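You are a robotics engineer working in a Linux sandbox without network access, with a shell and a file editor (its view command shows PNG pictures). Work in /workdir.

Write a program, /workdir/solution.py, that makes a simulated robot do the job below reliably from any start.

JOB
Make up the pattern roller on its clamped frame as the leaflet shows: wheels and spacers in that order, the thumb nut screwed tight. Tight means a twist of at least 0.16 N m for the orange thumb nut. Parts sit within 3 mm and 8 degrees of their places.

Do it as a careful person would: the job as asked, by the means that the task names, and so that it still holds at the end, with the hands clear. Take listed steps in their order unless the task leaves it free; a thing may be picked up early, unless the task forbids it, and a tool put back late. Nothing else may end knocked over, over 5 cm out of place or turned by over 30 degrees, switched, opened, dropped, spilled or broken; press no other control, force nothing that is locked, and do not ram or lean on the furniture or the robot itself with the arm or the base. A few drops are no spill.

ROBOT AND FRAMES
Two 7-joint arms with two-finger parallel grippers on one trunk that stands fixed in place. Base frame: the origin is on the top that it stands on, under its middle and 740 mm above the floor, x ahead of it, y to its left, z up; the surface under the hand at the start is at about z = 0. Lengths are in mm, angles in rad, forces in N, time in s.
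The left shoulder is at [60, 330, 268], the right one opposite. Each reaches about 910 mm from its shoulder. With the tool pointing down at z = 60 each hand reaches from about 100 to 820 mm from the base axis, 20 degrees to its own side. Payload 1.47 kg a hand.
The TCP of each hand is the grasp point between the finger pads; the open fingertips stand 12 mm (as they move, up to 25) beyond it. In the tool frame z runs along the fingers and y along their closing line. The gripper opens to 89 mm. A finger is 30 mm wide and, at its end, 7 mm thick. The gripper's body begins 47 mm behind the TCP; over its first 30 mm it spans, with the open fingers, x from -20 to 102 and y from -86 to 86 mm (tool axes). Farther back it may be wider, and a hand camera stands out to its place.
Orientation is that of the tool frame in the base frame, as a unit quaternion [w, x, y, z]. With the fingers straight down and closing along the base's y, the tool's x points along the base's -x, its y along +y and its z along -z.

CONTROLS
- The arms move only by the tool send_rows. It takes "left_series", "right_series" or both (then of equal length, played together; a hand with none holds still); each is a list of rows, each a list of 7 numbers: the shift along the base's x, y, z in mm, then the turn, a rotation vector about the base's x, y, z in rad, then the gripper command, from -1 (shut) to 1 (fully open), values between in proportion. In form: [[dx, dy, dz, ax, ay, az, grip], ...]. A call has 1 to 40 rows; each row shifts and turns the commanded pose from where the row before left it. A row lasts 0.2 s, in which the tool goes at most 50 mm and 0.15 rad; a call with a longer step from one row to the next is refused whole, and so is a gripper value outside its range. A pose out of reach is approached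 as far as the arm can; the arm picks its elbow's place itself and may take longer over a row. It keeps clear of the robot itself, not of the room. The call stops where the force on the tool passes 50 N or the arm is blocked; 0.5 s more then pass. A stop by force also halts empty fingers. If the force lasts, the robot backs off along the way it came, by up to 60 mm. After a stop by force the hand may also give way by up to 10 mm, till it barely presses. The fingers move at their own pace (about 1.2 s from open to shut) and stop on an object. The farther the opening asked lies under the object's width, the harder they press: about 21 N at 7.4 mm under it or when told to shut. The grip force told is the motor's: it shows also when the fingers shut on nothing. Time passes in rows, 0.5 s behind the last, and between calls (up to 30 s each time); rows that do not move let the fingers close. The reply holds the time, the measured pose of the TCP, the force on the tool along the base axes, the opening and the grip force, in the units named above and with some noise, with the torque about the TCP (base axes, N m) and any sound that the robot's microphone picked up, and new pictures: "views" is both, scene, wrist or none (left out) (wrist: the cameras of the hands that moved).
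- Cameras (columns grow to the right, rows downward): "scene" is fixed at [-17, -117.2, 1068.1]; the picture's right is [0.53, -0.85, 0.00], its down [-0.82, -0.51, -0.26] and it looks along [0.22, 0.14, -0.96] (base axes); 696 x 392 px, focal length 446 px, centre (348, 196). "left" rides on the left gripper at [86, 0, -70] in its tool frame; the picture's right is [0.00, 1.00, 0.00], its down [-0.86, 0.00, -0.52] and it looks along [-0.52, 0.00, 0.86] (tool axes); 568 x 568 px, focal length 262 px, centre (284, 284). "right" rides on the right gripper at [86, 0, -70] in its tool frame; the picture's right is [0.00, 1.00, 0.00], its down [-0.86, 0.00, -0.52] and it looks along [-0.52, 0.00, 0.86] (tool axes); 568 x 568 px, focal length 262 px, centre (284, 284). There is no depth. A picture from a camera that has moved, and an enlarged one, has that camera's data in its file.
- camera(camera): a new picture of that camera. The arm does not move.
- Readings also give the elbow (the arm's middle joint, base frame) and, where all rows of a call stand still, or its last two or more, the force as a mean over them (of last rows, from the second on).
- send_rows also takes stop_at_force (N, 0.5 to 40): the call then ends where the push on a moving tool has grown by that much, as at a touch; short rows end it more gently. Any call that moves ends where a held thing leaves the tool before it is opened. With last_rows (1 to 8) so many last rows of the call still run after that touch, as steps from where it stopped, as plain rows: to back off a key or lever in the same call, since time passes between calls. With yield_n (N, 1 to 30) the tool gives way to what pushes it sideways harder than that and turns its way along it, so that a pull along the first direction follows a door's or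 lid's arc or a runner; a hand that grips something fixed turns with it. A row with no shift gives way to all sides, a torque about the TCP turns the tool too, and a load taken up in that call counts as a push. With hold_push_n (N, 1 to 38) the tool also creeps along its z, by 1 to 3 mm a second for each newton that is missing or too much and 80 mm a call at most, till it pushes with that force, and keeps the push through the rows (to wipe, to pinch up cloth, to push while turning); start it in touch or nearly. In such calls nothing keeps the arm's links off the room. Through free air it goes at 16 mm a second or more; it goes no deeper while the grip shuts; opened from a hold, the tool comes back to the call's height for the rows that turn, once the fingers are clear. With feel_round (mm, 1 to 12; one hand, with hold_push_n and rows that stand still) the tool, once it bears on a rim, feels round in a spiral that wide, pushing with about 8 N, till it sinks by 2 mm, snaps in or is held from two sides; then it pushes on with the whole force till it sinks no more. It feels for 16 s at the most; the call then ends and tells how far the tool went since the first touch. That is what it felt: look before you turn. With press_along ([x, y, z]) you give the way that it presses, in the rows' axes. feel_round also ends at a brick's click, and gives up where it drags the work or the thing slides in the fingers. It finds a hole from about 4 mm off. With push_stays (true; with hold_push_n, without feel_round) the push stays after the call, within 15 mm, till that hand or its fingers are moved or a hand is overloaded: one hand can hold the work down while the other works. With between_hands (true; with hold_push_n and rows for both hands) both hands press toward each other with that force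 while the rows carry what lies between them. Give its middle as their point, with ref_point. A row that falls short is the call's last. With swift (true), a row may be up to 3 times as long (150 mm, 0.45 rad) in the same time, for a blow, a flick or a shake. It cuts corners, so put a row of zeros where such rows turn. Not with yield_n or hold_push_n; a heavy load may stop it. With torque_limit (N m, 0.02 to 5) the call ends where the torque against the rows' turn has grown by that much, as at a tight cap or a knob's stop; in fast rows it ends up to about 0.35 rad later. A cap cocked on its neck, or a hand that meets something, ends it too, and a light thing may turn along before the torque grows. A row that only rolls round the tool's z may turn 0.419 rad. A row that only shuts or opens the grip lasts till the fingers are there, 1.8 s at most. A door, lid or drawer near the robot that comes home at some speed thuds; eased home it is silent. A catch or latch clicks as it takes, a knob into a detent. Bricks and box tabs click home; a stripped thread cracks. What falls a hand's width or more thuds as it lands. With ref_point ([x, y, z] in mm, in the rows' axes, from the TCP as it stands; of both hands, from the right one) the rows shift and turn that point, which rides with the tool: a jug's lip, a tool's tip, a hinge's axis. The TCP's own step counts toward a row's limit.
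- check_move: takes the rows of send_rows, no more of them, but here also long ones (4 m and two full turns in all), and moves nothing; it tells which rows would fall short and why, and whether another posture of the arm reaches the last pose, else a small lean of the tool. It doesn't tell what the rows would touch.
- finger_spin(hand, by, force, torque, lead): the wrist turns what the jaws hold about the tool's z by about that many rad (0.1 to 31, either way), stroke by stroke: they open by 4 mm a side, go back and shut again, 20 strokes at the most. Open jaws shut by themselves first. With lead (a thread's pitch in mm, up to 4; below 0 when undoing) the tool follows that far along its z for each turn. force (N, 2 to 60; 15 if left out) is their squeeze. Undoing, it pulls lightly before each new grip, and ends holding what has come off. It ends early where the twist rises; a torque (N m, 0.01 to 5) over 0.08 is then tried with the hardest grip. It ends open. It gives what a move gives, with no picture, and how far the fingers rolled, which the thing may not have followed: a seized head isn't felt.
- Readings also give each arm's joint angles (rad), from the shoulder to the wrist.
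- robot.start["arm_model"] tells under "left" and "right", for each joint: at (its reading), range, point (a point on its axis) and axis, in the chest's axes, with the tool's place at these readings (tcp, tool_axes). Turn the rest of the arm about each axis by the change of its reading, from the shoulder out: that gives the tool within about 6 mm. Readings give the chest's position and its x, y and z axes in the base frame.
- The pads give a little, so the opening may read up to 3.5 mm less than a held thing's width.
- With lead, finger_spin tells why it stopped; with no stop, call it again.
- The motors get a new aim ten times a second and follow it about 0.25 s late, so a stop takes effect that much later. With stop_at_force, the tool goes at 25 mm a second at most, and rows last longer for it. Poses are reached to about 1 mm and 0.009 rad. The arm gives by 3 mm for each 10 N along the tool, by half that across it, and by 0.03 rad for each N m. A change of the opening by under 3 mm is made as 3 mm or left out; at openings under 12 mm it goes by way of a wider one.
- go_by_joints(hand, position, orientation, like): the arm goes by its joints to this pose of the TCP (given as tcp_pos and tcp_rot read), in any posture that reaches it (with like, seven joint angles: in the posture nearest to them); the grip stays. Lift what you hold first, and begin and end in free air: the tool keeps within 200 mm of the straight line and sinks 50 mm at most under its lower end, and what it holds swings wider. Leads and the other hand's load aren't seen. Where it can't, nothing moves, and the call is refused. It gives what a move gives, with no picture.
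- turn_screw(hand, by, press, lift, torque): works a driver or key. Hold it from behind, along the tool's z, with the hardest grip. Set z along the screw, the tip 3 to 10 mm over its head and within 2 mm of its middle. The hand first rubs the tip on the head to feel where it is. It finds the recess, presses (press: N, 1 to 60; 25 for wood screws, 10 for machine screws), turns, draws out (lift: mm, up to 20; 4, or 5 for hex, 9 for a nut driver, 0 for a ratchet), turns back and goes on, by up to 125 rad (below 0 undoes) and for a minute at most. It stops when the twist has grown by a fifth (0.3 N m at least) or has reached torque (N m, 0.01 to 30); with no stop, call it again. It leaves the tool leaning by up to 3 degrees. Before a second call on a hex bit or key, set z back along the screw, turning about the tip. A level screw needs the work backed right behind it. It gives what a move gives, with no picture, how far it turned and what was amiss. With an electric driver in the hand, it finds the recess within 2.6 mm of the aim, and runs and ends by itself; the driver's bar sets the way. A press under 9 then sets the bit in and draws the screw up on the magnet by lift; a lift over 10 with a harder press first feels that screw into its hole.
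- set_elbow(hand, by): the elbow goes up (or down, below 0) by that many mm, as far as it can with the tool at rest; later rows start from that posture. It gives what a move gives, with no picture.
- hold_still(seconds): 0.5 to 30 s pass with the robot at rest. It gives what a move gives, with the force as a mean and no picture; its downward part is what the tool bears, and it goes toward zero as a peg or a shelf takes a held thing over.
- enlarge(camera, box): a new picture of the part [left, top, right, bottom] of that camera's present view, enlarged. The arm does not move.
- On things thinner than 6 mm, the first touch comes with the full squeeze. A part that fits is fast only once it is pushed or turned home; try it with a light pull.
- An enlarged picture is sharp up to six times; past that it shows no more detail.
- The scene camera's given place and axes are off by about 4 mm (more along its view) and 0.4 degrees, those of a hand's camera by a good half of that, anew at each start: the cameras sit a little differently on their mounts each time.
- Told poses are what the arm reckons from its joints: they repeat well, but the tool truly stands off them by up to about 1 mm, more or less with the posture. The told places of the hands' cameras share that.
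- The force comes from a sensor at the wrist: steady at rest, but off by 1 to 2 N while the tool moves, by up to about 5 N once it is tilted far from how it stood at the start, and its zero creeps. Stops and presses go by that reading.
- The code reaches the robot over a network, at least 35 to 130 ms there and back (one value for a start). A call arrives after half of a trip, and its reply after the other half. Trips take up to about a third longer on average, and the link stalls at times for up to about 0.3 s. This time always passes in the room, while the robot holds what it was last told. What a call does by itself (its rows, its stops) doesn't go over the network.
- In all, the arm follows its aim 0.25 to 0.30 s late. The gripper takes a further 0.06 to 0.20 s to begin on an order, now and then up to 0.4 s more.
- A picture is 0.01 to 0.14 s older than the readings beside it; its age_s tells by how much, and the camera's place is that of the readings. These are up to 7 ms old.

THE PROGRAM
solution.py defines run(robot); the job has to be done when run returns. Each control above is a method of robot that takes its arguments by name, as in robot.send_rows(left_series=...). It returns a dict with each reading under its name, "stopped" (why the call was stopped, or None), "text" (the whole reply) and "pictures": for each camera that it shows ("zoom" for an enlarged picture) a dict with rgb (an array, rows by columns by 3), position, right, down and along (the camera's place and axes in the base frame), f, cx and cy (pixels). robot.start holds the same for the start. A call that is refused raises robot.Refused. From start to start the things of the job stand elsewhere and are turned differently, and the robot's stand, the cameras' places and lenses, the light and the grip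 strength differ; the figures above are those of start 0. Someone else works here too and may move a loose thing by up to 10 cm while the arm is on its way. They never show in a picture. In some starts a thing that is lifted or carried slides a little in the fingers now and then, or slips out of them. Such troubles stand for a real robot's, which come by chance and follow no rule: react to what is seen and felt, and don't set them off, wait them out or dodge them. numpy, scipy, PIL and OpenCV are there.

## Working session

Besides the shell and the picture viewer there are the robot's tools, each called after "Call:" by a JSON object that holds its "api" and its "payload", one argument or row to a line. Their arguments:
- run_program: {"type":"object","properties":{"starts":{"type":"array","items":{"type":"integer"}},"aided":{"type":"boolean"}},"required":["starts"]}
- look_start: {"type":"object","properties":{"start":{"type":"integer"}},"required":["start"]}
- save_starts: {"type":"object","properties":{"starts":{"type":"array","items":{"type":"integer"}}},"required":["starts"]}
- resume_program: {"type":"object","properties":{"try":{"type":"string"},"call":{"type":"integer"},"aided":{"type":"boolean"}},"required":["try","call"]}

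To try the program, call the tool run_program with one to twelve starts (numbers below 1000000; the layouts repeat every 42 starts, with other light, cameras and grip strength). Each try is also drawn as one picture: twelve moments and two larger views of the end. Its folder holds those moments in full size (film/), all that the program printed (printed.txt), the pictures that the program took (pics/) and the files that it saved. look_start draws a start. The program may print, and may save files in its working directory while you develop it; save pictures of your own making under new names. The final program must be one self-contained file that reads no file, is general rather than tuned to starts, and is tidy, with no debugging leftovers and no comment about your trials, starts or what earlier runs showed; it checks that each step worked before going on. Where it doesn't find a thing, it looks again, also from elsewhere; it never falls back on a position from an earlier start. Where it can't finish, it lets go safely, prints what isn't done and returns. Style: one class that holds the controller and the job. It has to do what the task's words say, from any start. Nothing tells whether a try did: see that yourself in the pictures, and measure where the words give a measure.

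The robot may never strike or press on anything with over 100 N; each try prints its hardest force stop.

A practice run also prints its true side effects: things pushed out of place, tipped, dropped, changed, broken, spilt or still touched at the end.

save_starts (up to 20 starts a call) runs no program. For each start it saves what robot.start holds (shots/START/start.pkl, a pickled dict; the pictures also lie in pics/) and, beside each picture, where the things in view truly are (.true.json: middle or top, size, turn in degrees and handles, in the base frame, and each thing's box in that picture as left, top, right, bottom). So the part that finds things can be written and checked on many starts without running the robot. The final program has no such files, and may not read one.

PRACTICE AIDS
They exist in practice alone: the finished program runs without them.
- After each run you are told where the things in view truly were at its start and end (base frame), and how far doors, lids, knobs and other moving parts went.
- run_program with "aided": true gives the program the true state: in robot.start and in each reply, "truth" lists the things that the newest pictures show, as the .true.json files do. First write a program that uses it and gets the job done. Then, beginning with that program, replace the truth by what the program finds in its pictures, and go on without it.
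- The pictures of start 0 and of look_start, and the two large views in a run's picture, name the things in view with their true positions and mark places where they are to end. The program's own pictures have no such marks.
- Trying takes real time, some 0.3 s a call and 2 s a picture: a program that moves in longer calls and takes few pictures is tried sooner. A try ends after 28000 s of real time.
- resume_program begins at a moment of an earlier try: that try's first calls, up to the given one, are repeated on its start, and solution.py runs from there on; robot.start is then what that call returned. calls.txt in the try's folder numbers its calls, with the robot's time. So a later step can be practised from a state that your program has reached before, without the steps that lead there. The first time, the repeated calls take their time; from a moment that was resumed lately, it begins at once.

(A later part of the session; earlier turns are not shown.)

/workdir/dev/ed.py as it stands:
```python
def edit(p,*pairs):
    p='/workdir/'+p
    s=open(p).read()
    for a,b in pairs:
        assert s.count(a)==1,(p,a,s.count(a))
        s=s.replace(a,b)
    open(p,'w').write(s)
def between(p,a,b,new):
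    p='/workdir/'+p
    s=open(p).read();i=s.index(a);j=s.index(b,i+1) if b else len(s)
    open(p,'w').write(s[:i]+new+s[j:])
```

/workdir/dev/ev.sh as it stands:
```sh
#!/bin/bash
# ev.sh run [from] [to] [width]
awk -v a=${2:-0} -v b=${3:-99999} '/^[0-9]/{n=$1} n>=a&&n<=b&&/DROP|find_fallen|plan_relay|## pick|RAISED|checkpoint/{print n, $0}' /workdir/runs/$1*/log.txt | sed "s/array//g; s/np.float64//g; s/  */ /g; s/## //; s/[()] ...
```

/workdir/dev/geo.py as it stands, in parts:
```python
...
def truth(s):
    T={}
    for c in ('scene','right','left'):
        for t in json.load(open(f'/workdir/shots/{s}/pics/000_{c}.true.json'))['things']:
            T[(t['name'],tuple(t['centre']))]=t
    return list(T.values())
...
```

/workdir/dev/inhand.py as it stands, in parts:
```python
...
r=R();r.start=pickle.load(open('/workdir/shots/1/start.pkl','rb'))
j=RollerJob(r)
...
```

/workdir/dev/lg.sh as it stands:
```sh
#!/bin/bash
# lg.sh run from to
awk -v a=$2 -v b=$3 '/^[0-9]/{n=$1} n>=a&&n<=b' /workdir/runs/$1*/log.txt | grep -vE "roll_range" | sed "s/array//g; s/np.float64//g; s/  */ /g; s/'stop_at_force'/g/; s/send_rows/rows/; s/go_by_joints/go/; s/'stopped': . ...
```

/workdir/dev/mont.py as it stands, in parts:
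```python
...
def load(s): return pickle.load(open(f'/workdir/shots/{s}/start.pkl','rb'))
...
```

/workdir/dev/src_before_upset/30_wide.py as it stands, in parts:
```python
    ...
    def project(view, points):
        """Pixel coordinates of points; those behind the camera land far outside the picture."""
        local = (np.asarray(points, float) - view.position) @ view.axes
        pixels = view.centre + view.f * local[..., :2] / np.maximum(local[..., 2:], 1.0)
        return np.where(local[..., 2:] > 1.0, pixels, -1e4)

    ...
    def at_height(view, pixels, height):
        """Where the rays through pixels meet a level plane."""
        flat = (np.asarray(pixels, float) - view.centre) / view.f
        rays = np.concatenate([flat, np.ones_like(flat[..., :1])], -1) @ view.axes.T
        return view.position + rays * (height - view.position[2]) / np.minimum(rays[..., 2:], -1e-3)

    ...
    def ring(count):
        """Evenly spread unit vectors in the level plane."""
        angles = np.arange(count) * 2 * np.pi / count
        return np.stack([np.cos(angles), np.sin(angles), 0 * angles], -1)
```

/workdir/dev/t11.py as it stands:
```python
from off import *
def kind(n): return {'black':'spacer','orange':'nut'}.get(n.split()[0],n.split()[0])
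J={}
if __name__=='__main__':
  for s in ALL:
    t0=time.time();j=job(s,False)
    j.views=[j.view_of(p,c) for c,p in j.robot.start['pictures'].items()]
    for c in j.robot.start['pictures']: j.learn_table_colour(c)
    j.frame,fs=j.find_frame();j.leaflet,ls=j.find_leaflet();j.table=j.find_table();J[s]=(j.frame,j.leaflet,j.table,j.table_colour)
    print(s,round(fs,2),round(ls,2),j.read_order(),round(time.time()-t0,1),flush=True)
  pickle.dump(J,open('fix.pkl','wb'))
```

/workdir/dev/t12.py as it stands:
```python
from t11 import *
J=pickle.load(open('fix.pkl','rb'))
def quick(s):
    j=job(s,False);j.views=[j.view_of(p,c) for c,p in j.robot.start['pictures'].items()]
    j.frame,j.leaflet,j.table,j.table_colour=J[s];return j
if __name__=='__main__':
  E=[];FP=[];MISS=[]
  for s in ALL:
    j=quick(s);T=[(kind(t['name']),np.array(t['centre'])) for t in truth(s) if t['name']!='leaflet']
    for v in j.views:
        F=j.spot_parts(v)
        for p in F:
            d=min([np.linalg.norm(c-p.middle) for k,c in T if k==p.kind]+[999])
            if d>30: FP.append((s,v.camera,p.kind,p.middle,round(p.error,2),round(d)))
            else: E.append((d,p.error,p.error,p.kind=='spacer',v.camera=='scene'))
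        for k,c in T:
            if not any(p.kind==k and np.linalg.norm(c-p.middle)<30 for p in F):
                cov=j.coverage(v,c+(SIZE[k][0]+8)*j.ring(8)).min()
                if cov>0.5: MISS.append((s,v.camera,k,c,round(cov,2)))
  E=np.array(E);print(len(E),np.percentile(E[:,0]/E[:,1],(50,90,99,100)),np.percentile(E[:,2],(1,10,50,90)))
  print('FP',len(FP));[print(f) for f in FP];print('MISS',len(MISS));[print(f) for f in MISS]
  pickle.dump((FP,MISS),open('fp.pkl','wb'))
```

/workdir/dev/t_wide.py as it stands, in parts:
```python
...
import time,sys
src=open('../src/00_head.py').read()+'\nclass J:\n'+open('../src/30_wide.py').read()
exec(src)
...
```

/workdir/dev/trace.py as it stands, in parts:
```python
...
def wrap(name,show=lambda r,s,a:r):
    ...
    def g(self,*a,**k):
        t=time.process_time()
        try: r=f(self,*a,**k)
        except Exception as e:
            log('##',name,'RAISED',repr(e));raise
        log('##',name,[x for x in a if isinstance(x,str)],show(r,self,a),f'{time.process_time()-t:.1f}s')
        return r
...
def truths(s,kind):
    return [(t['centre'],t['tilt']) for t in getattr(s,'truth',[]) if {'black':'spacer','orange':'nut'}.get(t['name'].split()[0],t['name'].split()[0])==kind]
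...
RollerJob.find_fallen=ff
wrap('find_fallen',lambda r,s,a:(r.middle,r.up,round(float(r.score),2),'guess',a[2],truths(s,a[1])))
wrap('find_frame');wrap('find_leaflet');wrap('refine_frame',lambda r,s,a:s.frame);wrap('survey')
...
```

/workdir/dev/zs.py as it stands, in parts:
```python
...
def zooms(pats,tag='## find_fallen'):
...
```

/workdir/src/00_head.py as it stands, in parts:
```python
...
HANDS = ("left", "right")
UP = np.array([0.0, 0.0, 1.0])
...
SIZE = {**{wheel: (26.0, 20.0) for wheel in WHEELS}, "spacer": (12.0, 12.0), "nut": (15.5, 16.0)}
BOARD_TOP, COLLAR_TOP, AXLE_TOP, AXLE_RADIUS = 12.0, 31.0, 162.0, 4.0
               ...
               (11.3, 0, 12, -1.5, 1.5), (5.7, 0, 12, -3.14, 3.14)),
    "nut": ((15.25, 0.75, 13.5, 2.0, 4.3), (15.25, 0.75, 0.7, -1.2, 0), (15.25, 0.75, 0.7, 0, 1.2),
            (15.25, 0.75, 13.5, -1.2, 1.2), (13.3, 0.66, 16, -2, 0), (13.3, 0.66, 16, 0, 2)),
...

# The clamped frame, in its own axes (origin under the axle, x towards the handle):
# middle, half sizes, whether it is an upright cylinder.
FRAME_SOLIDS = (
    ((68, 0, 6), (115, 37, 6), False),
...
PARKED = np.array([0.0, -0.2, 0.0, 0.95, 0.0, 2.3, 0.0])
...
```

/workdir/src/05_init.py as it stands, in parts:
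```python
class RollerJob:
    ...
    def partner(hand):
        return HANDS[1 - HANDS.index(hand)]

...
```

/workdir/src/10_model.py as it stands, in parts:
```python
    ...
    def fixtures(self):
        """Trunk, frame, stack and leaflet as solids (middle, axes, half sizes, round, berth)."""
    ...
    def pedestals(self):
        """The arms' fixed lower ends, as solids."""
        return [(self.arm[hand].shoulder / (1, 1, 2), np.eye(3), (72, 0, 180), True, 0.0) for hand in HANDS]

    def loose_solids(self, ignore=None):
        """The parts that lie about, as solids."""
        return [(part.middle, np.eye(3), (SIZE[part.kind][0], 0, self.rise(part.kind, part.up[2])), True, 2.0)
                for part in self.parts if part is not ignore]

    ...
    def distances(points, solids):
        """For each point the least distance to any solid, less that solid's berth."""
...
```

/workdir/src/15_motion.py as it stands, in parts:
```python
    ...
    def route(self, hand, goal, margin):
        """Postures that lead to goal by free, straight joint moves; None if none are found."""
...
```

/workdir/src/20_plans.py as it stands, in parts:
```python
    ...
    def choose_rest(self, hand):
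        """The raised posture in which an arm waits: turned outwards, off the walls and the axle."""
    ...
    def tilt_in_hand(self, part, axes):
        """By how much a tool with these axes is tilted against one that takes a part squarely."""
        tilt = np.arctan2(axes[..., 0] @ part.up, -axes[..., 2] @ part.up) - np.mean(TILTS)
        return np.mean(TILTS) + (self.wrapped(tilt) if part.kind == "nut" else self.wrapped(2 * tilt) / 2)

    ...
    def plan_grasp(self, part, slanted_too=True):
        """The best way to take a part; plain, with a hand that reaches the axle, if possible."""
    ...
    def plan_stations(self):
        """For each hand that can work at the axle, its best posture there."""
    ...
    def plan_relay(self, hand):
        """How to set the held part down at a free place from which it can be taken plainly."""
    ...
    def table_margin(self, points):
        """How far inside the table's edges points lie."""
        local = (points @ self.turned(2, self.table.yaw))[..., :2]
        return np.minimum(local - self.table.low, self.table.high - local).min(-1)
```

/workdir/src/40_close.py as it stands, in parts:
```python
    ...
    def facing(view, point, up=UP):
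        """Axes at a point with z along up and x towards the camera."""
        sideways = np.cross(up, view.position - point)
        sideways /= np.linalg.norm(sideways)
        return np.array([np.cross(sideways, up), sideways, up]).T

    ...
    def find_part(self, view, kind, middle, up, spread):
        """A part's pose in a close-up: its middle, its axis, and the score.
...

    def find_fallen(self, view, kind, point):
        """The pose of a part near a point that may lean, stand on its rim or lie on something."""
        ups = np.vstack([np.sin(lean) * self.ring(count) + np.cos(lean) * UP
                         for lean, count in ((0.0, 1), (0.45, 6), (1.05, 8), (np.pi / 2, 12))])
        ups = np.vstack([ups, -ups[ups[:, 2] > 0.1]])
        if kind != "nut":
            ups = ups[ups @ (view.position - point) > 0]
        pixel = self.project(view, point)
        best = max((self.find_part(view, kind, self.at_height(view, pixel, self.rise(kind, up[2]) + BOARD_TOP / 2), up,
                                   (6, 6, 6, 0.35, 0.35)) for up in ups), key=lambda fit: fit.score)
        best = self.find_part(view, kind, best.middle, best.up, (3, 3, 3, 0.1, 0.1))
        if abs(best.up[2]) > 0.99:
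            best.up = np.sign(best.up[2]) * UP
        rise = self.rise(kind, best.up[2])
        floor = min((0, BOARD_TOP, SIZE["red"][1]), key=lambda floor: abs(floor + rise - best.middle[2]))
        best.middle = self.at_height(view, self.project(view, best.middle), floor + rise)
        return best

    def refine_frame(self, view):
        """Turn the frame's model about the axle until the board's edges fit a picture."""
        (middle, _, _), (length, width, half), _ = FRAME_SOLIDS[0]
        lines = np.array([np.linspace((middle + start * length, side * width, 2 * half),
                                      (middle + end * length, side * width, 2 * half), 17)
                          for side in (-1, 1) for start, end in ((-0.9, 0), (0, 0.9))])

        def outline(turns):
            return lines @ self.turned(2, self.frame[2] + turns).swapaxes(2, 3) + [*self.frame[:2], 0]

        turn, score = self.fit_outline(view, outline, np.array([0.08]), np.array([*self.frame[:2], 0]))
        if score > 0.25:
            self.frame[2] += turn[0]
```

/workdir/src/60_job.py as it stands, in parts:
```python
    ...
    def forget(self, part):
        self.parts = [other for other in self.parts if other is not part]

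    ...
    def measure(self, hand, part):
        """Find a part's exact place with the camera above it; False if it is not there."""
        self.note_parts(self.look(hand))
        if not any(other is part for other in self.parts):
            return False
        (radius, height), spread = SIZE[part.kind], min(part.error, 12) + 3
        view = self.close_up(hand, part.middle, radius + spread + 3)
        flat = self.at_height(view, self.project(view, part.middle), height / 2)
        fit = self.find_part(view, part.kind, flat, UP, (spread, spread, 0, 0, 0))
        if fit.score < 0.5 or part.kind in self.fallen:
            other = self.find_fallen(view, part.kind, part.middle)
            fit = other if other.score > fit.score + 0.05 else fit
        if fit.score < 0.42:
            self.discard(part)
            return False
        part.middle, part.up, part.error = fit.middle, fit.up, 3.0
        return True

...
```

```bash
cd /workdir/dev; python3 - <<'E'
from ed import *
between('src/00_head.py','    "nut": ((15.25','}\n\n# The clamped','''    "nut": ((14.8, 0.75, 14.7, 2.0, 4.3), (15.25, 0.75, 0.7, -1.2, 0), (15.25, 0.75, 0.7, 0, 1.2),
            (15.25, 0.75, 13.7, -1.2, 1.2), (13.4, 0.75, 16, -1.5, 1.5),
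            (4.4, 0, 15.2, -3.14, 0), (4.4, 0, 15.2, 0, 3.14)),
    "overturned nut": ((14.8, 0.75, 15.3, 2.0, 4.3), (15.25, 0.75, 2.3, -1.2, 0), (15.25, 0.75, 2.3, 0, 1.2),
                       (15.25, 0.75, 15, -1.2, 1.2), (14.3, 0.75, 16, -1.5, 1.5),
                       (4.4, 0, 15.2, -3.14, 0), (4.4, 0, 15.2, 0, 3.14)),
''')
between('src/40_close.py','    def find_fallen(','    def refine_frame(','''    def find_fallen(self, view, part):
        """The pose of a part that may stand on its rim, be overturned, or lean or lie on something."""
        kind, pixel = part.kind, self.project(view, part.middle)
        solids = self.fixtures() + self.loose_solids(part)
        propped = self.distances(part.middle[None], solids)[0] < SIZE[kind][0] + 12
        leans = [(0.0, 1), (np.pi / 2, 12)] + [(0.45, 6), (1.05, 8)] * bool(propped)
        ups = np.vstack([np.sin(lean) * self.ring(count) + np.cos(lean) * UP for lean, count in leans])
        ups = np.vstack([ups, -ups[ups[:, 2] > 0.1]])
        if kind != "nut":
            ups = ups[ups @ (view.position - part.middle) > 0]
        fits = [self.find_part(view, kind, self.at_height(view, pixel, self.rise(kind, up[2]) + propped * BOARD_TOP / 2),
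                               up, (6, 6, 6, 0.35, 0.35)) for up in ups]
        fits = [self.find_part(view, kind, fit.middle, fit.up, (3, 3, 3, 0.1, 0.1))
                for fit in sorted(fits, key=lambda fit: -fit.score)[:4]]
        best = max(fits, key=lambda fit: fit.score)
        if abs(best.up[2]) > (0.99 if propped else 0.7):
            best.up = np.sign(best.up[2]) * UP
        rise, floors = self.rise(kind, best.up[2]), np.array([0.0, BOARD_TOP, SIZE["red"][1]])
        middles = np.array([self.at_height(view, self.project(view, best.middle), floor + rise) for floor in floors])
        middles = middles[(floors == 0) | (self.distances(middles - rise * UP, solids) < 0)]
        best.middle = middles[np.argmin(np.abs(middles[:, 2] - best.middle[2]))]
        return best

''')
edit('src/60_job.py',('self.find_fallen(view, part.kind, part.middle)','self.find_fallen(view, part)'))
edit('dev/trace.py',("""wrap('find_fallen',lambda r,s,a:(r.middle,r.up,round(float(r.score),2),'guess',a[2],truths(s,a[1])))""","""wrap('find_fallen',lambda r,s,a:(r.middle,r.up,round(float(r.score),2),'guess',a[1].middle,truths(s,a[1].kind)))"""),
("""[x for x in a if isinstance(x,str)]""","""[x for x in a if isinstance(x,str)] or [x.kind for x in a if hasattr(x,'kind')]"""))
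E
cat > t27.py <<'E'
from zs import *
out={}
for s in zooms(['023','024'],'## find_part'):
    if s.kind!='nut' or s.score<.45: continue
    where='table' if s.guess[2]<1 else 'hand' if s.guess[2]>175 else 'axle'
    if abs(s.up[2])<.98: continue
    g=s.guess+8*UP
    f=j.find_part(s.view,'nut',g,UP,{'table':(8,8,0,0,0),'hand':(4,2,4,.12,0),'axle':(.8,1.5,8,0,0)}[where])
    b=j.find_part(s.view,'nut',f.middle,-UP,(4,4,4,.2,.2));t=j.find_part(s.view,'nut',f.middle,UP,(4,4,4,.2,.2))
    ax=j.facing(s.view,g)
    out.setdefault(where,[]).append([*((f.middle-(s.middle+8*s.up))@ax),*((f.middle-g)@ax),100*f.up@ax[:,0],f.score,s.score,t.score-b.score,f.middle[2]-s.truth[0][2] if s.truth else 0])
for k,v in out.items(): print(k,len(v),'\n',np.mean(v,0),'\n',np.std(v,0),'\n',np.min(v,0))
E
python3 t27.py
```

```text
table 29 
 [ 0.06  0.01  0.    0.01 -0.03  0.    0.    0.75  0.69  0.11  0.  ] 
 [0.04 0.03 0.   0.98 0.58 0.   0.   0.03 0.04 0.03 0.  ] 
 [-0.06 -0.06  0.   -0.75 -1.79  0.    0.    0.7   0.59  0.06  0.  ]
axle 71 
 [-0.23  0.01 -0.51 -0.24 -0.05  0.25  0.    0.75  0.7   0.12 -0.25] 
 [0.19 0.03 0.28 0.44 0.17 3.03 0.   0.02 0.04 0.03 0.78] 
 [-0.51 -0.04 -0.96 -0.8  -0.71 -4.92  0.    0.7   0.61  0.07 -1.72]
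hand 24 
 [-0.18  0.02 -0.47 -0.66 -0.05 -0.79  0.73  0.74  0.74  0.14 -0.07] 
 [0.21 0.06 0.27 1.04 0.34 1.01 0.82 0.03 0.02 0.01 0.87] 
 [-0.55 -0.12 -0.91 -3.31 -0.57 -4.   -1.96  0.65  0.71  0.12 -1.69]
```

```bash
cd /workdir; dev/ev.sh 025_start21 0 640 | tail -22; dev/lg.sh 025_start21 300 340 | grep -E "route|plan_|RAISED|REFUSED" | cut -c1-170 | tail -52 | awk '/route.*None/{c++;next}{if(c)print "  failed routes",c;c=0;print}'; for r in 18 27; do dev/lg.sh 025_start$r 0 640 | grep -E "route|plan_|RAISED|REFUSED" | cut -c1-170 | awk '/route.*None/{c++;next}{if(c>3){print p;print "  failed routes",c; print};c=0;if(/plan_/)p=$0}'; done
```

```text
210 pick [] True 7.0s
212 DROP spacer [122.31 -96.75 150.93]
228 find_fallen [spacer] [71.5 , 18.12, 8.95], [0.26, 0.06, 0.96], 0.76, guess, [73.26, 18.68, 6. ], [[72.0, -149.0, 6.0], 0, [73.0, 19.0, 6.0], 0, [265.0, -120.0, 57.0],
233 pick [] True 6.3s
233 plan_relay [right] right cost 0.0 at [180. 40. 0.] tilt 0.67 lean 0.00 head -2.88 open 38.0 q [-0.13 0.83 1.26 2.08 -0.27 1.25 -2.06] 0.2s
247 find_fallen [spacer] [ 72.88, -148.36, 6. ], [0., 0., 1.], 0.7, guess, [ 73. , -148.45, 6. ], [[72.0, -149.0, 6.0], 0, [198.0, 42.0, 6.0], 180, [265.0, -120.0, 57.0],
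252 pick [] True 8.8s
252 plan_relay [left] left cost 0.3 at [180. 40. 0.] tilt 0.04 lean 0.00 head -0.52 open 38.0 q [-1.11 -0.35 -0.12 2.83 -0.02 0.62 -0.68] 0.2s
261 find_fallen [spacer] [199.34, 43.05, 6. ], [0., 0., 1.], 0.53, guess, [188.57, 44.38, 6. ], [[178.0, 40.0, 12.0], 38, [199.0, 42.0, 6.0], 180, [265.0, -120.0, 57.0], 
266 pick [] True 7.1s
280 == checkpoint 280 add blue,
289 pick [] True 0.4s
293 DROP blue [204.31 -94.85 155.24]
314 find_fallen [blue] [ 35.36, -217.56, 26.03], [-0.95, 0.3 , 0. ], 0.72, guess, [ 39.24, -234.82, 10. ], [[35.0, -218.0, 26.0], 90] 6.0s
314 pick [] False 7.3s
321 pick RAISED RuntimeErrorthe right arm found no free way
331 find_fallen [blue] [ 34.79, -218.16, 26.36], [-0.94, 0.33, 0.04], 0.67, guess, [ 54.11, -224.5 , 10. ], [[35.0, -218.0, 26.0], 90] 6.1s
334 pick [] False 20.4s
334 pick RAISED RuntimeErrorthe left arm found no free way
334 pick RAISED RuntimeErrorthe left arm found no free way
334 pick RAISED RuntimeErrorthe left arm found no free way
334 pick RAISED RuntimeErrorthe left arm found no free way
  failed routes 6
## pick RAISED RuntimeError('the right arm found no free way')
## plan_grasp [] left cost 1.8 False at [ 35.36 -217.56 26.03] tilt -0.22 lean 0.00 head 2.84 open 66.0 q [-1.71 0.4 -0.03 1.96 0.33 0.78 1.47] 8.0s
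  failed routes 4
## route ['left'] 3 4.2s
## plan_grasp [] right cost 2.9 False at [ 34.79 -218.16 26.36] tilt -0.53 lean 0.00 head 2.81 open 66.0 q [ 2.56 -0.49 -0.19 2.94 -0.31 1.2 -0.21] 8.2s
  failed routes 7
## pick RAISED RuntimeError('the left arm found no free way')
## plan_grasp [] right cost 6.5 False at [ 34.79 -218.16 26.36] tilt -0.14 lean 0.00 head 2.81 open 66.0 q [-2.65 -0.89 -1.06 2.95 2.29 -1.11 -2.57] 9.5s
  failed routes 7
## pick RAISED RuntimeError('the left arm found no free way')
## plan_grasp [] right cost 7.9 False at [ 34.79 -218.16 26.36] tilt 0.13 lean 0.00 head -0.33 open 66.0 q [-2.66 -0.98 -0.99 2.92 2.34 -1.22 0.58] 9.7s
  failed routes 7
## pick RAISED RuntimeError('the left arm found no free way')
## plan_grasp [] right cost 5.5 False at [ 34.79 -218.16 26.36] tilt 1.09 lean 0.00 head -0.33 open 66.0 q [-2.31 1.22 -1.29 2.48 0.56 1.62 2.11] 9.2s
  failed routes 7
## pick RAISED RuntimeError('the left arm found no free way')
  failed routes 2
## route ['left'] 3 1.0s
## plan_grasp [] right cost 0.6 True at [-107.06 -102.27 6. ] tilt 0.00 lean 0.00 head -2.88 open 50.0 q [ 2.2 -0.41 0. 2.87 0. 0.68 -1.2 ] 0.2s
  failed routes 7
## pick RAISED RuntimeError('the right arm found no free way')
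## plan_grasp [] right cost 0.7 True at [-107.06 -102.27 6. ] tilt 0.00 lean 0.00 head 2.23 open 50.0 q [ 2.2 -0.41 0. 2.87 0. 0.68 -0.02] 0.2s
  failed routes 7
## pick RAISED RuntimeError('the right arm found no free way')
## plan_grasp [] right cost 7.1 True at [ 34.24 -160.48 6. ] tilt 0.00 lean 0.00 head 0.39 open 50.0 q [-2.9 -1.13 -1.13 2.91 2.1 -1.24 -0.37] 2.2s
  failed routes 7
## pick RAISED RuntimeError('the right arm found no free way')
## plan_grasp [] right cost 7.4 True at [ 34.24 -160.48 6. ] tilt 0.00 lean 0.00 head -2.75 open 50.0 q [-2.9 -1.13 -1.13 2.91 2.1 -1.24 2.77] 2.2s
  failed routes 7
## pick RAISED RuntimeError('the right arm found no free way')
## plan_grasp [] right cost 2.7 True at [ 137.53 -450.55 6. ] tilt 0.00 lean 0.00 head -1.83 open 50.0 q [ 0.17 -0.65 -0.8 2.9 2.52 -0.83 -1.37] 0.1s
  failed routes 4
## route ['left'] 3 1.6s
## plan_relay ['left'] left cost 0.6 at [ 140. -100. 0.] tilt 1.10 lean 0.00 head 0.52 open 45.0 q [-2.79 1.47 1.39 1.74 -0.39 1.5 -1.75] 0.2s
  failed routes 7
## plan_grasp [] left cost 0.5 True at [440. 340. 8.] tilt 0.00 lean 0.00 head -1.44 open 57.0 q [ 0.03 -0.07 -0. 2.55 -0. 0.66 1.47] 0.1s
```

```bash
cd /workdir; dev/lg.sh 025_start21 221 262 230 | grep -vE "^## route|REFUSED"
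```

```text
221 378.7 go r {} 0.03 -> [ 264.8 -120.4 226.4] F [-0.1, 0.3, -0.2] Tz 0.01 w 79.7 0.0 
222 enlarge {'camera': 'right', 'box': [239, 201, 329, 291]} {'6.31 times; it has an f, cx and cy of its own': ''}
## find_part ['spacer'] (([ 263.21, -119.78, 91.46]), ([0., 0., 1.]), 0.26, 'guess', ([ 264.69, -120.09, 89. ]), [([72.0, -149.0, 6.0], 0), ([73.0, 19.0, 6.0], 0), ([265.0, -120.0, 57.0], 0)]) 0.3s
## height_on_axle ['right', 'spacer'] None 1.0s
## plan_grasp [] right cost 1.9 False at [73.26 18.68 6. ] tilt 0.67 lean 0.00 head -2.90 open 38.0 q [-0.21 0.81 1.4 2.18 -0.24 1.22 -1.96] 1.9s
223 382.7 rows r {} [0. 0. 0. 0.] -> [ 264.8 -120.4 226.4] F [-0.1, 0.4, -0.2] Tz 0.01 w 38.4 0.0 
224 384.3 go r {} 0.01 -> [286. -43.8 233. ] F [0.0, 0.2, -0.2] Tz 0.02 w 38.4 0.1 
225 385.9 go r {} 0.01 -> [224.3 -28.2 95.7] F [0.0, 0.4, -0.2] Tz 0.05 w 38.4 0.0 
226 387.6 go r {} 0.01 -> [151.6 38. 122.5] F [-0.3, 0.1, -0.5] Tz 0.03 w 38.4 0.0 
227 camera {'camera': 'right'} {'taken': ''}
## note_parts [] ('right', 'spacer(73,19)~6 nut(146,-227)~8 blue(383,-150)~10 yellow(272,153)~12 spacer(71,-150)~7', 964) 0.0s
228 enlarge {'camera': 'right', 'box': [239, 208, 329, 298]} {'6.31 times; it has an f, cx and cy of its own': ''}
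## find_part ['spacer'] (([71.77, 18.07, 6. ]), ([0., 0., 1.]), 0.78, 'guess', ([73.26, 18.67, 6. ]), [([72.0, -149.0, 6.0], 0), ([73.0, 19.0, 6.0], 0), ([265.0, -120.0, 57.0], 0)]) 0.3s
## find_fallen ['spacer'] (([71.5 , 18.12, 8.95]), ([0.26, 0.06, 0.96]), 0.76, 'guess', ([73.26, 18.68, 6. ]), [([72.0, -149.0, 6.0], 0), ([73.0, 19.0, 6.0], 0), ([265.0, -120.0, 57.0], 0)]) 5.9s
229 397.6 rows r {g: 5.0} [-44.25 -11.2 -54.67 -0.01] -> [106. 27.6 68.6] F [-0.3, 0.3, -0.3] Tz 0.06 w 38.4 0.1 
230 399.5 rows r {g: 5.0} [-16.27 -5.12 -23.53 0.01] -> [89.5 22. 44.8] F [-0.1, 0.5, -0.2] Tz 0.06 w 38.4 0.0 
231 401.0 rows r {g: 5.0} [-10.33 -2.12 -13.39 -0. ] -> [79.6 20. 31.7] F [-0.2, 0.3, -0.2] Tz 0.05 w 38.4 0.1 
232 402.5 rows r {} [0. 0. 0. 0.] -> [79.7 20. 31.7] F [-0.2, 0.3, -0.1] Tz 0.05 w 24.0 25.3 
233 408.0 rows r {g: 15.0} [69.92 17.17 90.74 0. ] -> [149.3 36.9 123.2] F [-0.3, 0.3, -0.4] Tz 0.06 w 24.0 24.6 
## pick [] True 6.3s
## plan_grasp [] right cost 0.4 True at [180. 40. 6.] tilt 0.00 lean 0.00 head 2.88 open 50.0 q [ 1.26 -0.04 -0. 2.52 -0. 0.66 -1.62] 0.1s
## plan_relay ['right'] right cost 0.0 at [180. 40. 0.] tilt 0.67 lean 0.00 head -2.88 open 38.0 q [-0.13 0.83 1.26 2.08 -0.27 1.25 -2.06] 0.2s
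234 409.3 go r {} 0.0 -> [188.2 41.8 96.6] F [-0.1, 0.4, -0.4] Tz 0.07 w 24.0 25.0 
235 411.1 rows r {g: 4.0} [ -0.41 0.29 -52.9 -0. ] -> [187.4 42.3 65.2] F [-0.1, 0.4, -0.3] Tz 0.06 w 0.0 18.1 { row 7 (right hand): the held thing left the tool; the commanded pose is now the measured one', 'stopped in row 7 (rig
236 412.8 rows r {} [0. 0. 0. 0.] -> [187.6 42.1 65.2] F [0.1, 0.2, -0.2] Tz 0.05 w 45.4 0.1 
## plan_grasp [] left cost 0.5 False at [ 71.31 -150.42 6. ] tilt 0.04 lean 0.00 head -0.84 open 38.0 q [-1.78 0.19 0.21 2.25 -0.01 0.68 -0.72] 2.6s
237 416.9 go r {} 0.01 -> [ 416.1 -123.9 152.3] F [-0.4, 0.3, -0.4] Tz 0.06 w 45.4 0.0 
238 418.4 go r {} 0.0 -> [ 449.9 -312.1 378.8] F [-0.3, 0.4, -0.3] Tz 0.05 w 45.4 0.1 
239 421.1 go r {} 0.01 -> [ 307.6 -435.1 630.6] F [0.1, 0.4, -0.8] Tz 0.0 w 45.4 0.1 
240 422.6 rows l {} [0. 0. 0. 0.] -> [307.1 434.2 630.1] F [-0.2, 0.2, 0.4] Tz 0.0 w 37.8 0.0 
241 425.5 go l {} 0.03 -> [454.1 328.6 500. ] F [0.0, 0.2, 0.7] Tz 0.0 w 37.8 0.0 
242 427.8 go l {} 0.06 -> [462.1 148.4 324.6] F [-0.2, 0.0, 0.3] Tz 0.0 w 37.8 0.1 
243 429.2 go l {} 0.1 -> [358.1 -3. 222.1] F [0.0, -0.1, 0.4] Tz 0.01 w 37.8 0.1 
244 431.4 go l {} 0.08 -> [185.6 -72.3 128.9] F [-0.1, 0.1, 0.2] Tz 0.0 w 37.8 0.1 
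245 432.6 go l {} 0.06 -> [ 61.7 -140.3 92.2] F [-0.6, 0.3, -0.1] Tz -0.01 w 37.8 0.1 
246 camera {'camera': 'left'} {'taken': ''}
## note_parts [] ('left', 'spacer(73,-148)~5 nut(145,-227)~8 blue(383,-150)~10 yellow(272,153)~12', 1038) 0.0s
247 enlarge {'camera': 'left', 'box': [232, 212, 322, 302]} {'6.31 times; it has an f, cx and cy of its own': ''}
## find_part ['spacer'] (([ 72.88, -148.29, 6. ]), ([0., 0., 1.]), 0.76, 'guess', ([ 73.01, -148.46, 6. ]), [([72.0, -149.0, 6.0], 0), ([198.0, 42.0, 6.0], 180), ([265.0, -120.0, 57.0], 0)]) 0.3s
## find_fallen ['spacer'] (([ 72.88, -148.36, 6. ]), ([0., 0., 1.]), 0.7, 'guess', ([ 73. , -148.45, 6. ]), [([72.0, -149.0, 6.0], 0), ([198.0, 42.0, 6.0], 180), ([265.0, -120.0, 57.0], 0)]) 6.8s
248 442.4 rows l {g: 5.0} [ 3.09 1.08 -38.3 -0. ] -> [ 66. -139.1 54.3] F [-0.4, 0.1, 0.3] Tz 0.0 w 37.8 0.1 
249 443.9 rows l {g: 5.0} [ -0.75 -0.64 -16.5 -0. ] -> [ 65. -139.9 38.3] F [-0.3, 0.1, 0.3] Tz 0.01 w 37.8 0.1 
250 445.3 rows l {g: 5.0} [ 0.53 -0.15 -10.16 -0. ] -> [ 65.3 -140.1 28.1] F [-0.2, 0.1, 0.1] Tz 0.01 w 37.8 0.0 
251 446.8 rows l {} [0. 0. 0. 0.] -> [ 65.3 -140.1 28.2] F [-0.2, 0.2, 0.3] Tz 0.0 w 24.0 24.8 
252 450.1 rows l {g: 15.0} [-1.61 2.11 64.35 0.01] -> [ 64.4 -137.9 93.2] F [-0.3, 0.3, 0.2] Tz 0.0 w 24.0 24.9 
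## pick [] True 8.8s
## plan_grasp [] left cost 0.3 True at [180. 40. 6.] tilt 0.00 lean 0.00 head -0.39 open 50.0 q [-1.18 -0.29 0. 2.77 0. 0.65 -0.79] 0.1s
## plan_relay ['left'] left cost 0.3 at [180. 40. 0.] tilt 0.04 lean 0.00 head -0.52 open 38.0 q [-1.11 -0.35 -0.12 2.83 -0.02 0.62 -0.68] 0.2s
253 451.9 go l {} 0.03 -> [170.9 46. 93. ] F [-0.3, 0.3, 0.2] Tz 0.0 w 24.0 25.2 
254 454.8 rows l {g: 4.0} [ -0.56 -0.42 -52.9 0. ] -> [169.8 45.6 40.4] F [-0.3, 0.3, 0.5] Tz 0.0 w 24.0 25.2 
255 455.9 rows l {g: 3.0} [ 0.54 -0.02 -15.3 0. ] -> [169.5 45.8 40.1] F [-0.3, 0.2, 0.9] Tz 0.01 w 24.0 25.1 { row 2 (left hand): the force on the tool changed by as much as was asked; the commanded pose now lies on the row's lin
256 457.2 rows l {} [0. 0. 0. 0.] -> [169.5 45.8 40. ] F [-0.3, 0.2, 0.4] Tz 0.0 w 38.1 0.1 
257 460.1 rows l {g: 15.0} [ 0.84 -0.22 53.1 0. ] -> [170.8 45.7 92.7] F [-0.2, 0.2, 0.2] Tz 0.0 w 38.1 0.0 
## plan_grasp [] left cost 0.2 True at [180. 40. 6.] tilt 0.00 lean 0.00 head -0.52 open 50.0 q [-1.18 -0.29 0. 2.77 0. 0.65 -0.66] 0.1s
258 461.5 rows l {} [0. 0. 0. 0.] -> [170.8 45.6 92.6] F [-0.3, 0.2, 0.2] Tz 0.0 w 49.9 0.0 
259 462.6 go l {} 0.01 -> [180.6 40. 92.8] F [-0.4, 0.2, 0.2] Tz 0.0 w 49.9 0.1 
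260 camera {'camera': 'left'} {'taken': ''}
## note_parts [] ('left', 'nut(145,-227)~8 blue(383,-150)~10 yellow(271,151)~11 spacer(189,44)~12', 928) 0.0s
261 enlarge {'camera': 'left', 'box': [220, 214, 320, 314]} {'5.68 times; it has an f, cx and cy of its own': ''}
## find_part ['spacer'] (([199.33, 42.96, 6. ]), ([0., 0., 1.]), 0.62, 'guess', ([188.56, 44.37, 6. ]), [([178.0, 40.0, 12.0], 38), ([199.0, 42.0, 6.0], 180), ([265.0, -120.0, 57.0], 0)]) 0.3s
## find_fallen ['spacer'] (([199.34, 43.05, 6. ]), ([0., 0., 1.]), 0.53, 'guess', ([188.57, 44.38, 6. ]), [([178.0, 40.0, 12.0], 38), ([199.0, 42.0, 6.0], 180), ([265.0, -120.0, 57.0], 0)]) 6.7s
262 472.5 rows l {g: 5.0} [ 18.73 2.96 -39.28 0. ] -> [199.7 42.2 52.7] F [-0.4, 0.0, -0.1] Tz 0.0 w 49.9 0.0 
```

```bash
cd /workdir/dev; cat > t28.py <<'E'
from t12 import *
import copy
class Fake(RollerJob):
    def posture(s,h): return s.q[h]
    def opening(s,h): return s.w[h]
def setup(s,rng=None):
    j=quick(s);j.__class__=Fake;j.w={h:70. for h in HANDS};j.q={h:PARKED for h in HANDS}
    j.parts=[Record(kind=kind(t['name']),middle=np.array(t['centre']),up=UP,error=3) for t in truth(s) if t['name']!='leaflet']
    j.rest={h:j.choose_rest(h) for h in HANDS};j.q=dict(j.rest);j.stations=j.plan_stations()
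    j.spots=j.spots[j.table_margin(j.spots)>0];j.unseen=np.zeros(len(j.spots));j.views=[]
    if rng is not None:
        for p in j.parts:
            for _ in range(100):
                m=p.middle+np.append(rng.uniform(-90,90,2),0)
                if j.table_margin(m)>40 and j.distances(m[None],j.fixtures()+j.pedestals()+j.loose_solids(p))[0]>SIZE[p.kind][0]+5: p.middle=m;break
    return j
def snapshot(j):
    d=copy.deepcopy({k:v for k,v in j.__dict__.items() if k not in('robot','state','lens','spots','unseen')});return d
def thaw(d):
    j=Fake.__new__(Fake);j.__dict__.update(copy.deepcopy(d));return j
if __name__=='__main__':
  seed=int(sys.argv[1]);Q=[]
  for s in range(42):
    t0=time.time();j=setup(s,np.random.default_rng(s+seed) if seed else None);o=f'{s}'
    def go(h,q,tag):
        global o
        for hh,qq in((j.partner(h),j.rest[j.partner(h)]),(h,q)):
            if np.allclose(j.q[hh],qq): continue
            way=j.route(hh,qq,22)
            if way is None: Q.append((f'{s} {tag} {hh}',snapshot(j),hh,qq));o+=f' [{tag} {hh[0]}]'
            j.trail[hh]+=way or [qq];j.q[hh]=qq
    for k in 'green spacer red spacer blue spacer yellow nut'.split():
        P=sorted([p for p in j.parts if p.kind==k],key=lambda p:np.linalg.norm(p.middle[:2]-j.frame[:2]))
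        if P:
            p=j.plan_grasp(P[0])
            if p is None: o+=f' NOPLAN {k} {P[0].middle}'
            else:
                h=p.hand;j.w[h]=p.opening;go(h,p.postures[0],k+' to');j.forget(P[0])
                j.load[h]=Record(kind=k,middle=(P[0].middle-p.path[-1])@p.axes,tilt=j.tilt_in_hand(P[0],p.axes));j.w[h]=2*SIZE[k][0]
                try: go(h,j.stations[h].postures[0] if p.direct else j.plan_relay(h).postures[0],k+' from')
                except RuntimeError: o+=f' NORELAY {k}'
                j.load[h]=None
        j.stack+=[k]*(k!='nut')
    print(o,round(time.time()-t0),flush=True)
  pickle.dump(Q,open(f'hard{seed}.pkl','wb'))
E
export OMP_NUM_THREADS=1 OPENBLAS_NUM_THREADS=1; (python3 t28.py 0 > a.txt 2>&1 &) ; sleep 3; python3 t28.py 100 > b.txt 2>&1; sleep 5; cat a.txt b.txt | grep -E "\[|NO|rror"
```

```text
2 [spacer to l] [spacer from l] 4
6 [green to l] [green from l] [blue to l] [blue from l] 15
8 [spacer to r] [spacer from r] 8
12 [blue to r] 17
16 [spacer from r] 8
17 [yellow to l] [yellow from l] 17
18 [blue to r] [blue from r] [spacer to r] [spacer from r] 8
26 [nut to r] 9
28 [green to r] [green from r] 12
29 [red to l] [red from l] 9
35 [green to l] 10
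36 [red to l] [red from l] 18
37 [green from l] 12
0 [green to l] [green from l] 9
1 [spacer to r] [spacer from r] 8
5 [red from l] 6
7 [blue from l] 9
8 [spacer to r] [spacer from r] 9
9 NOPLAN spacer [933.01 123.69   6.  ] 10
12 [green to l] 6
15 [green to l] 4
17 [yellow to r] 13
18 [spacer to l] [blue to l] [spacer to l] [spacer from l] 14
20 [spacer to r] [spacer from r] [yellow to r] [yellow from r] 7
21 [nut to l] [nut from l] 7
26 [red to l] [nut to l] [nut from l] 20
28 [green to r] [green from r] 3
34 [red to l] [red from l] 15
35 [green to l] [green from l] 12
37 [green from l] 17
39 [spacer from l] 13
```

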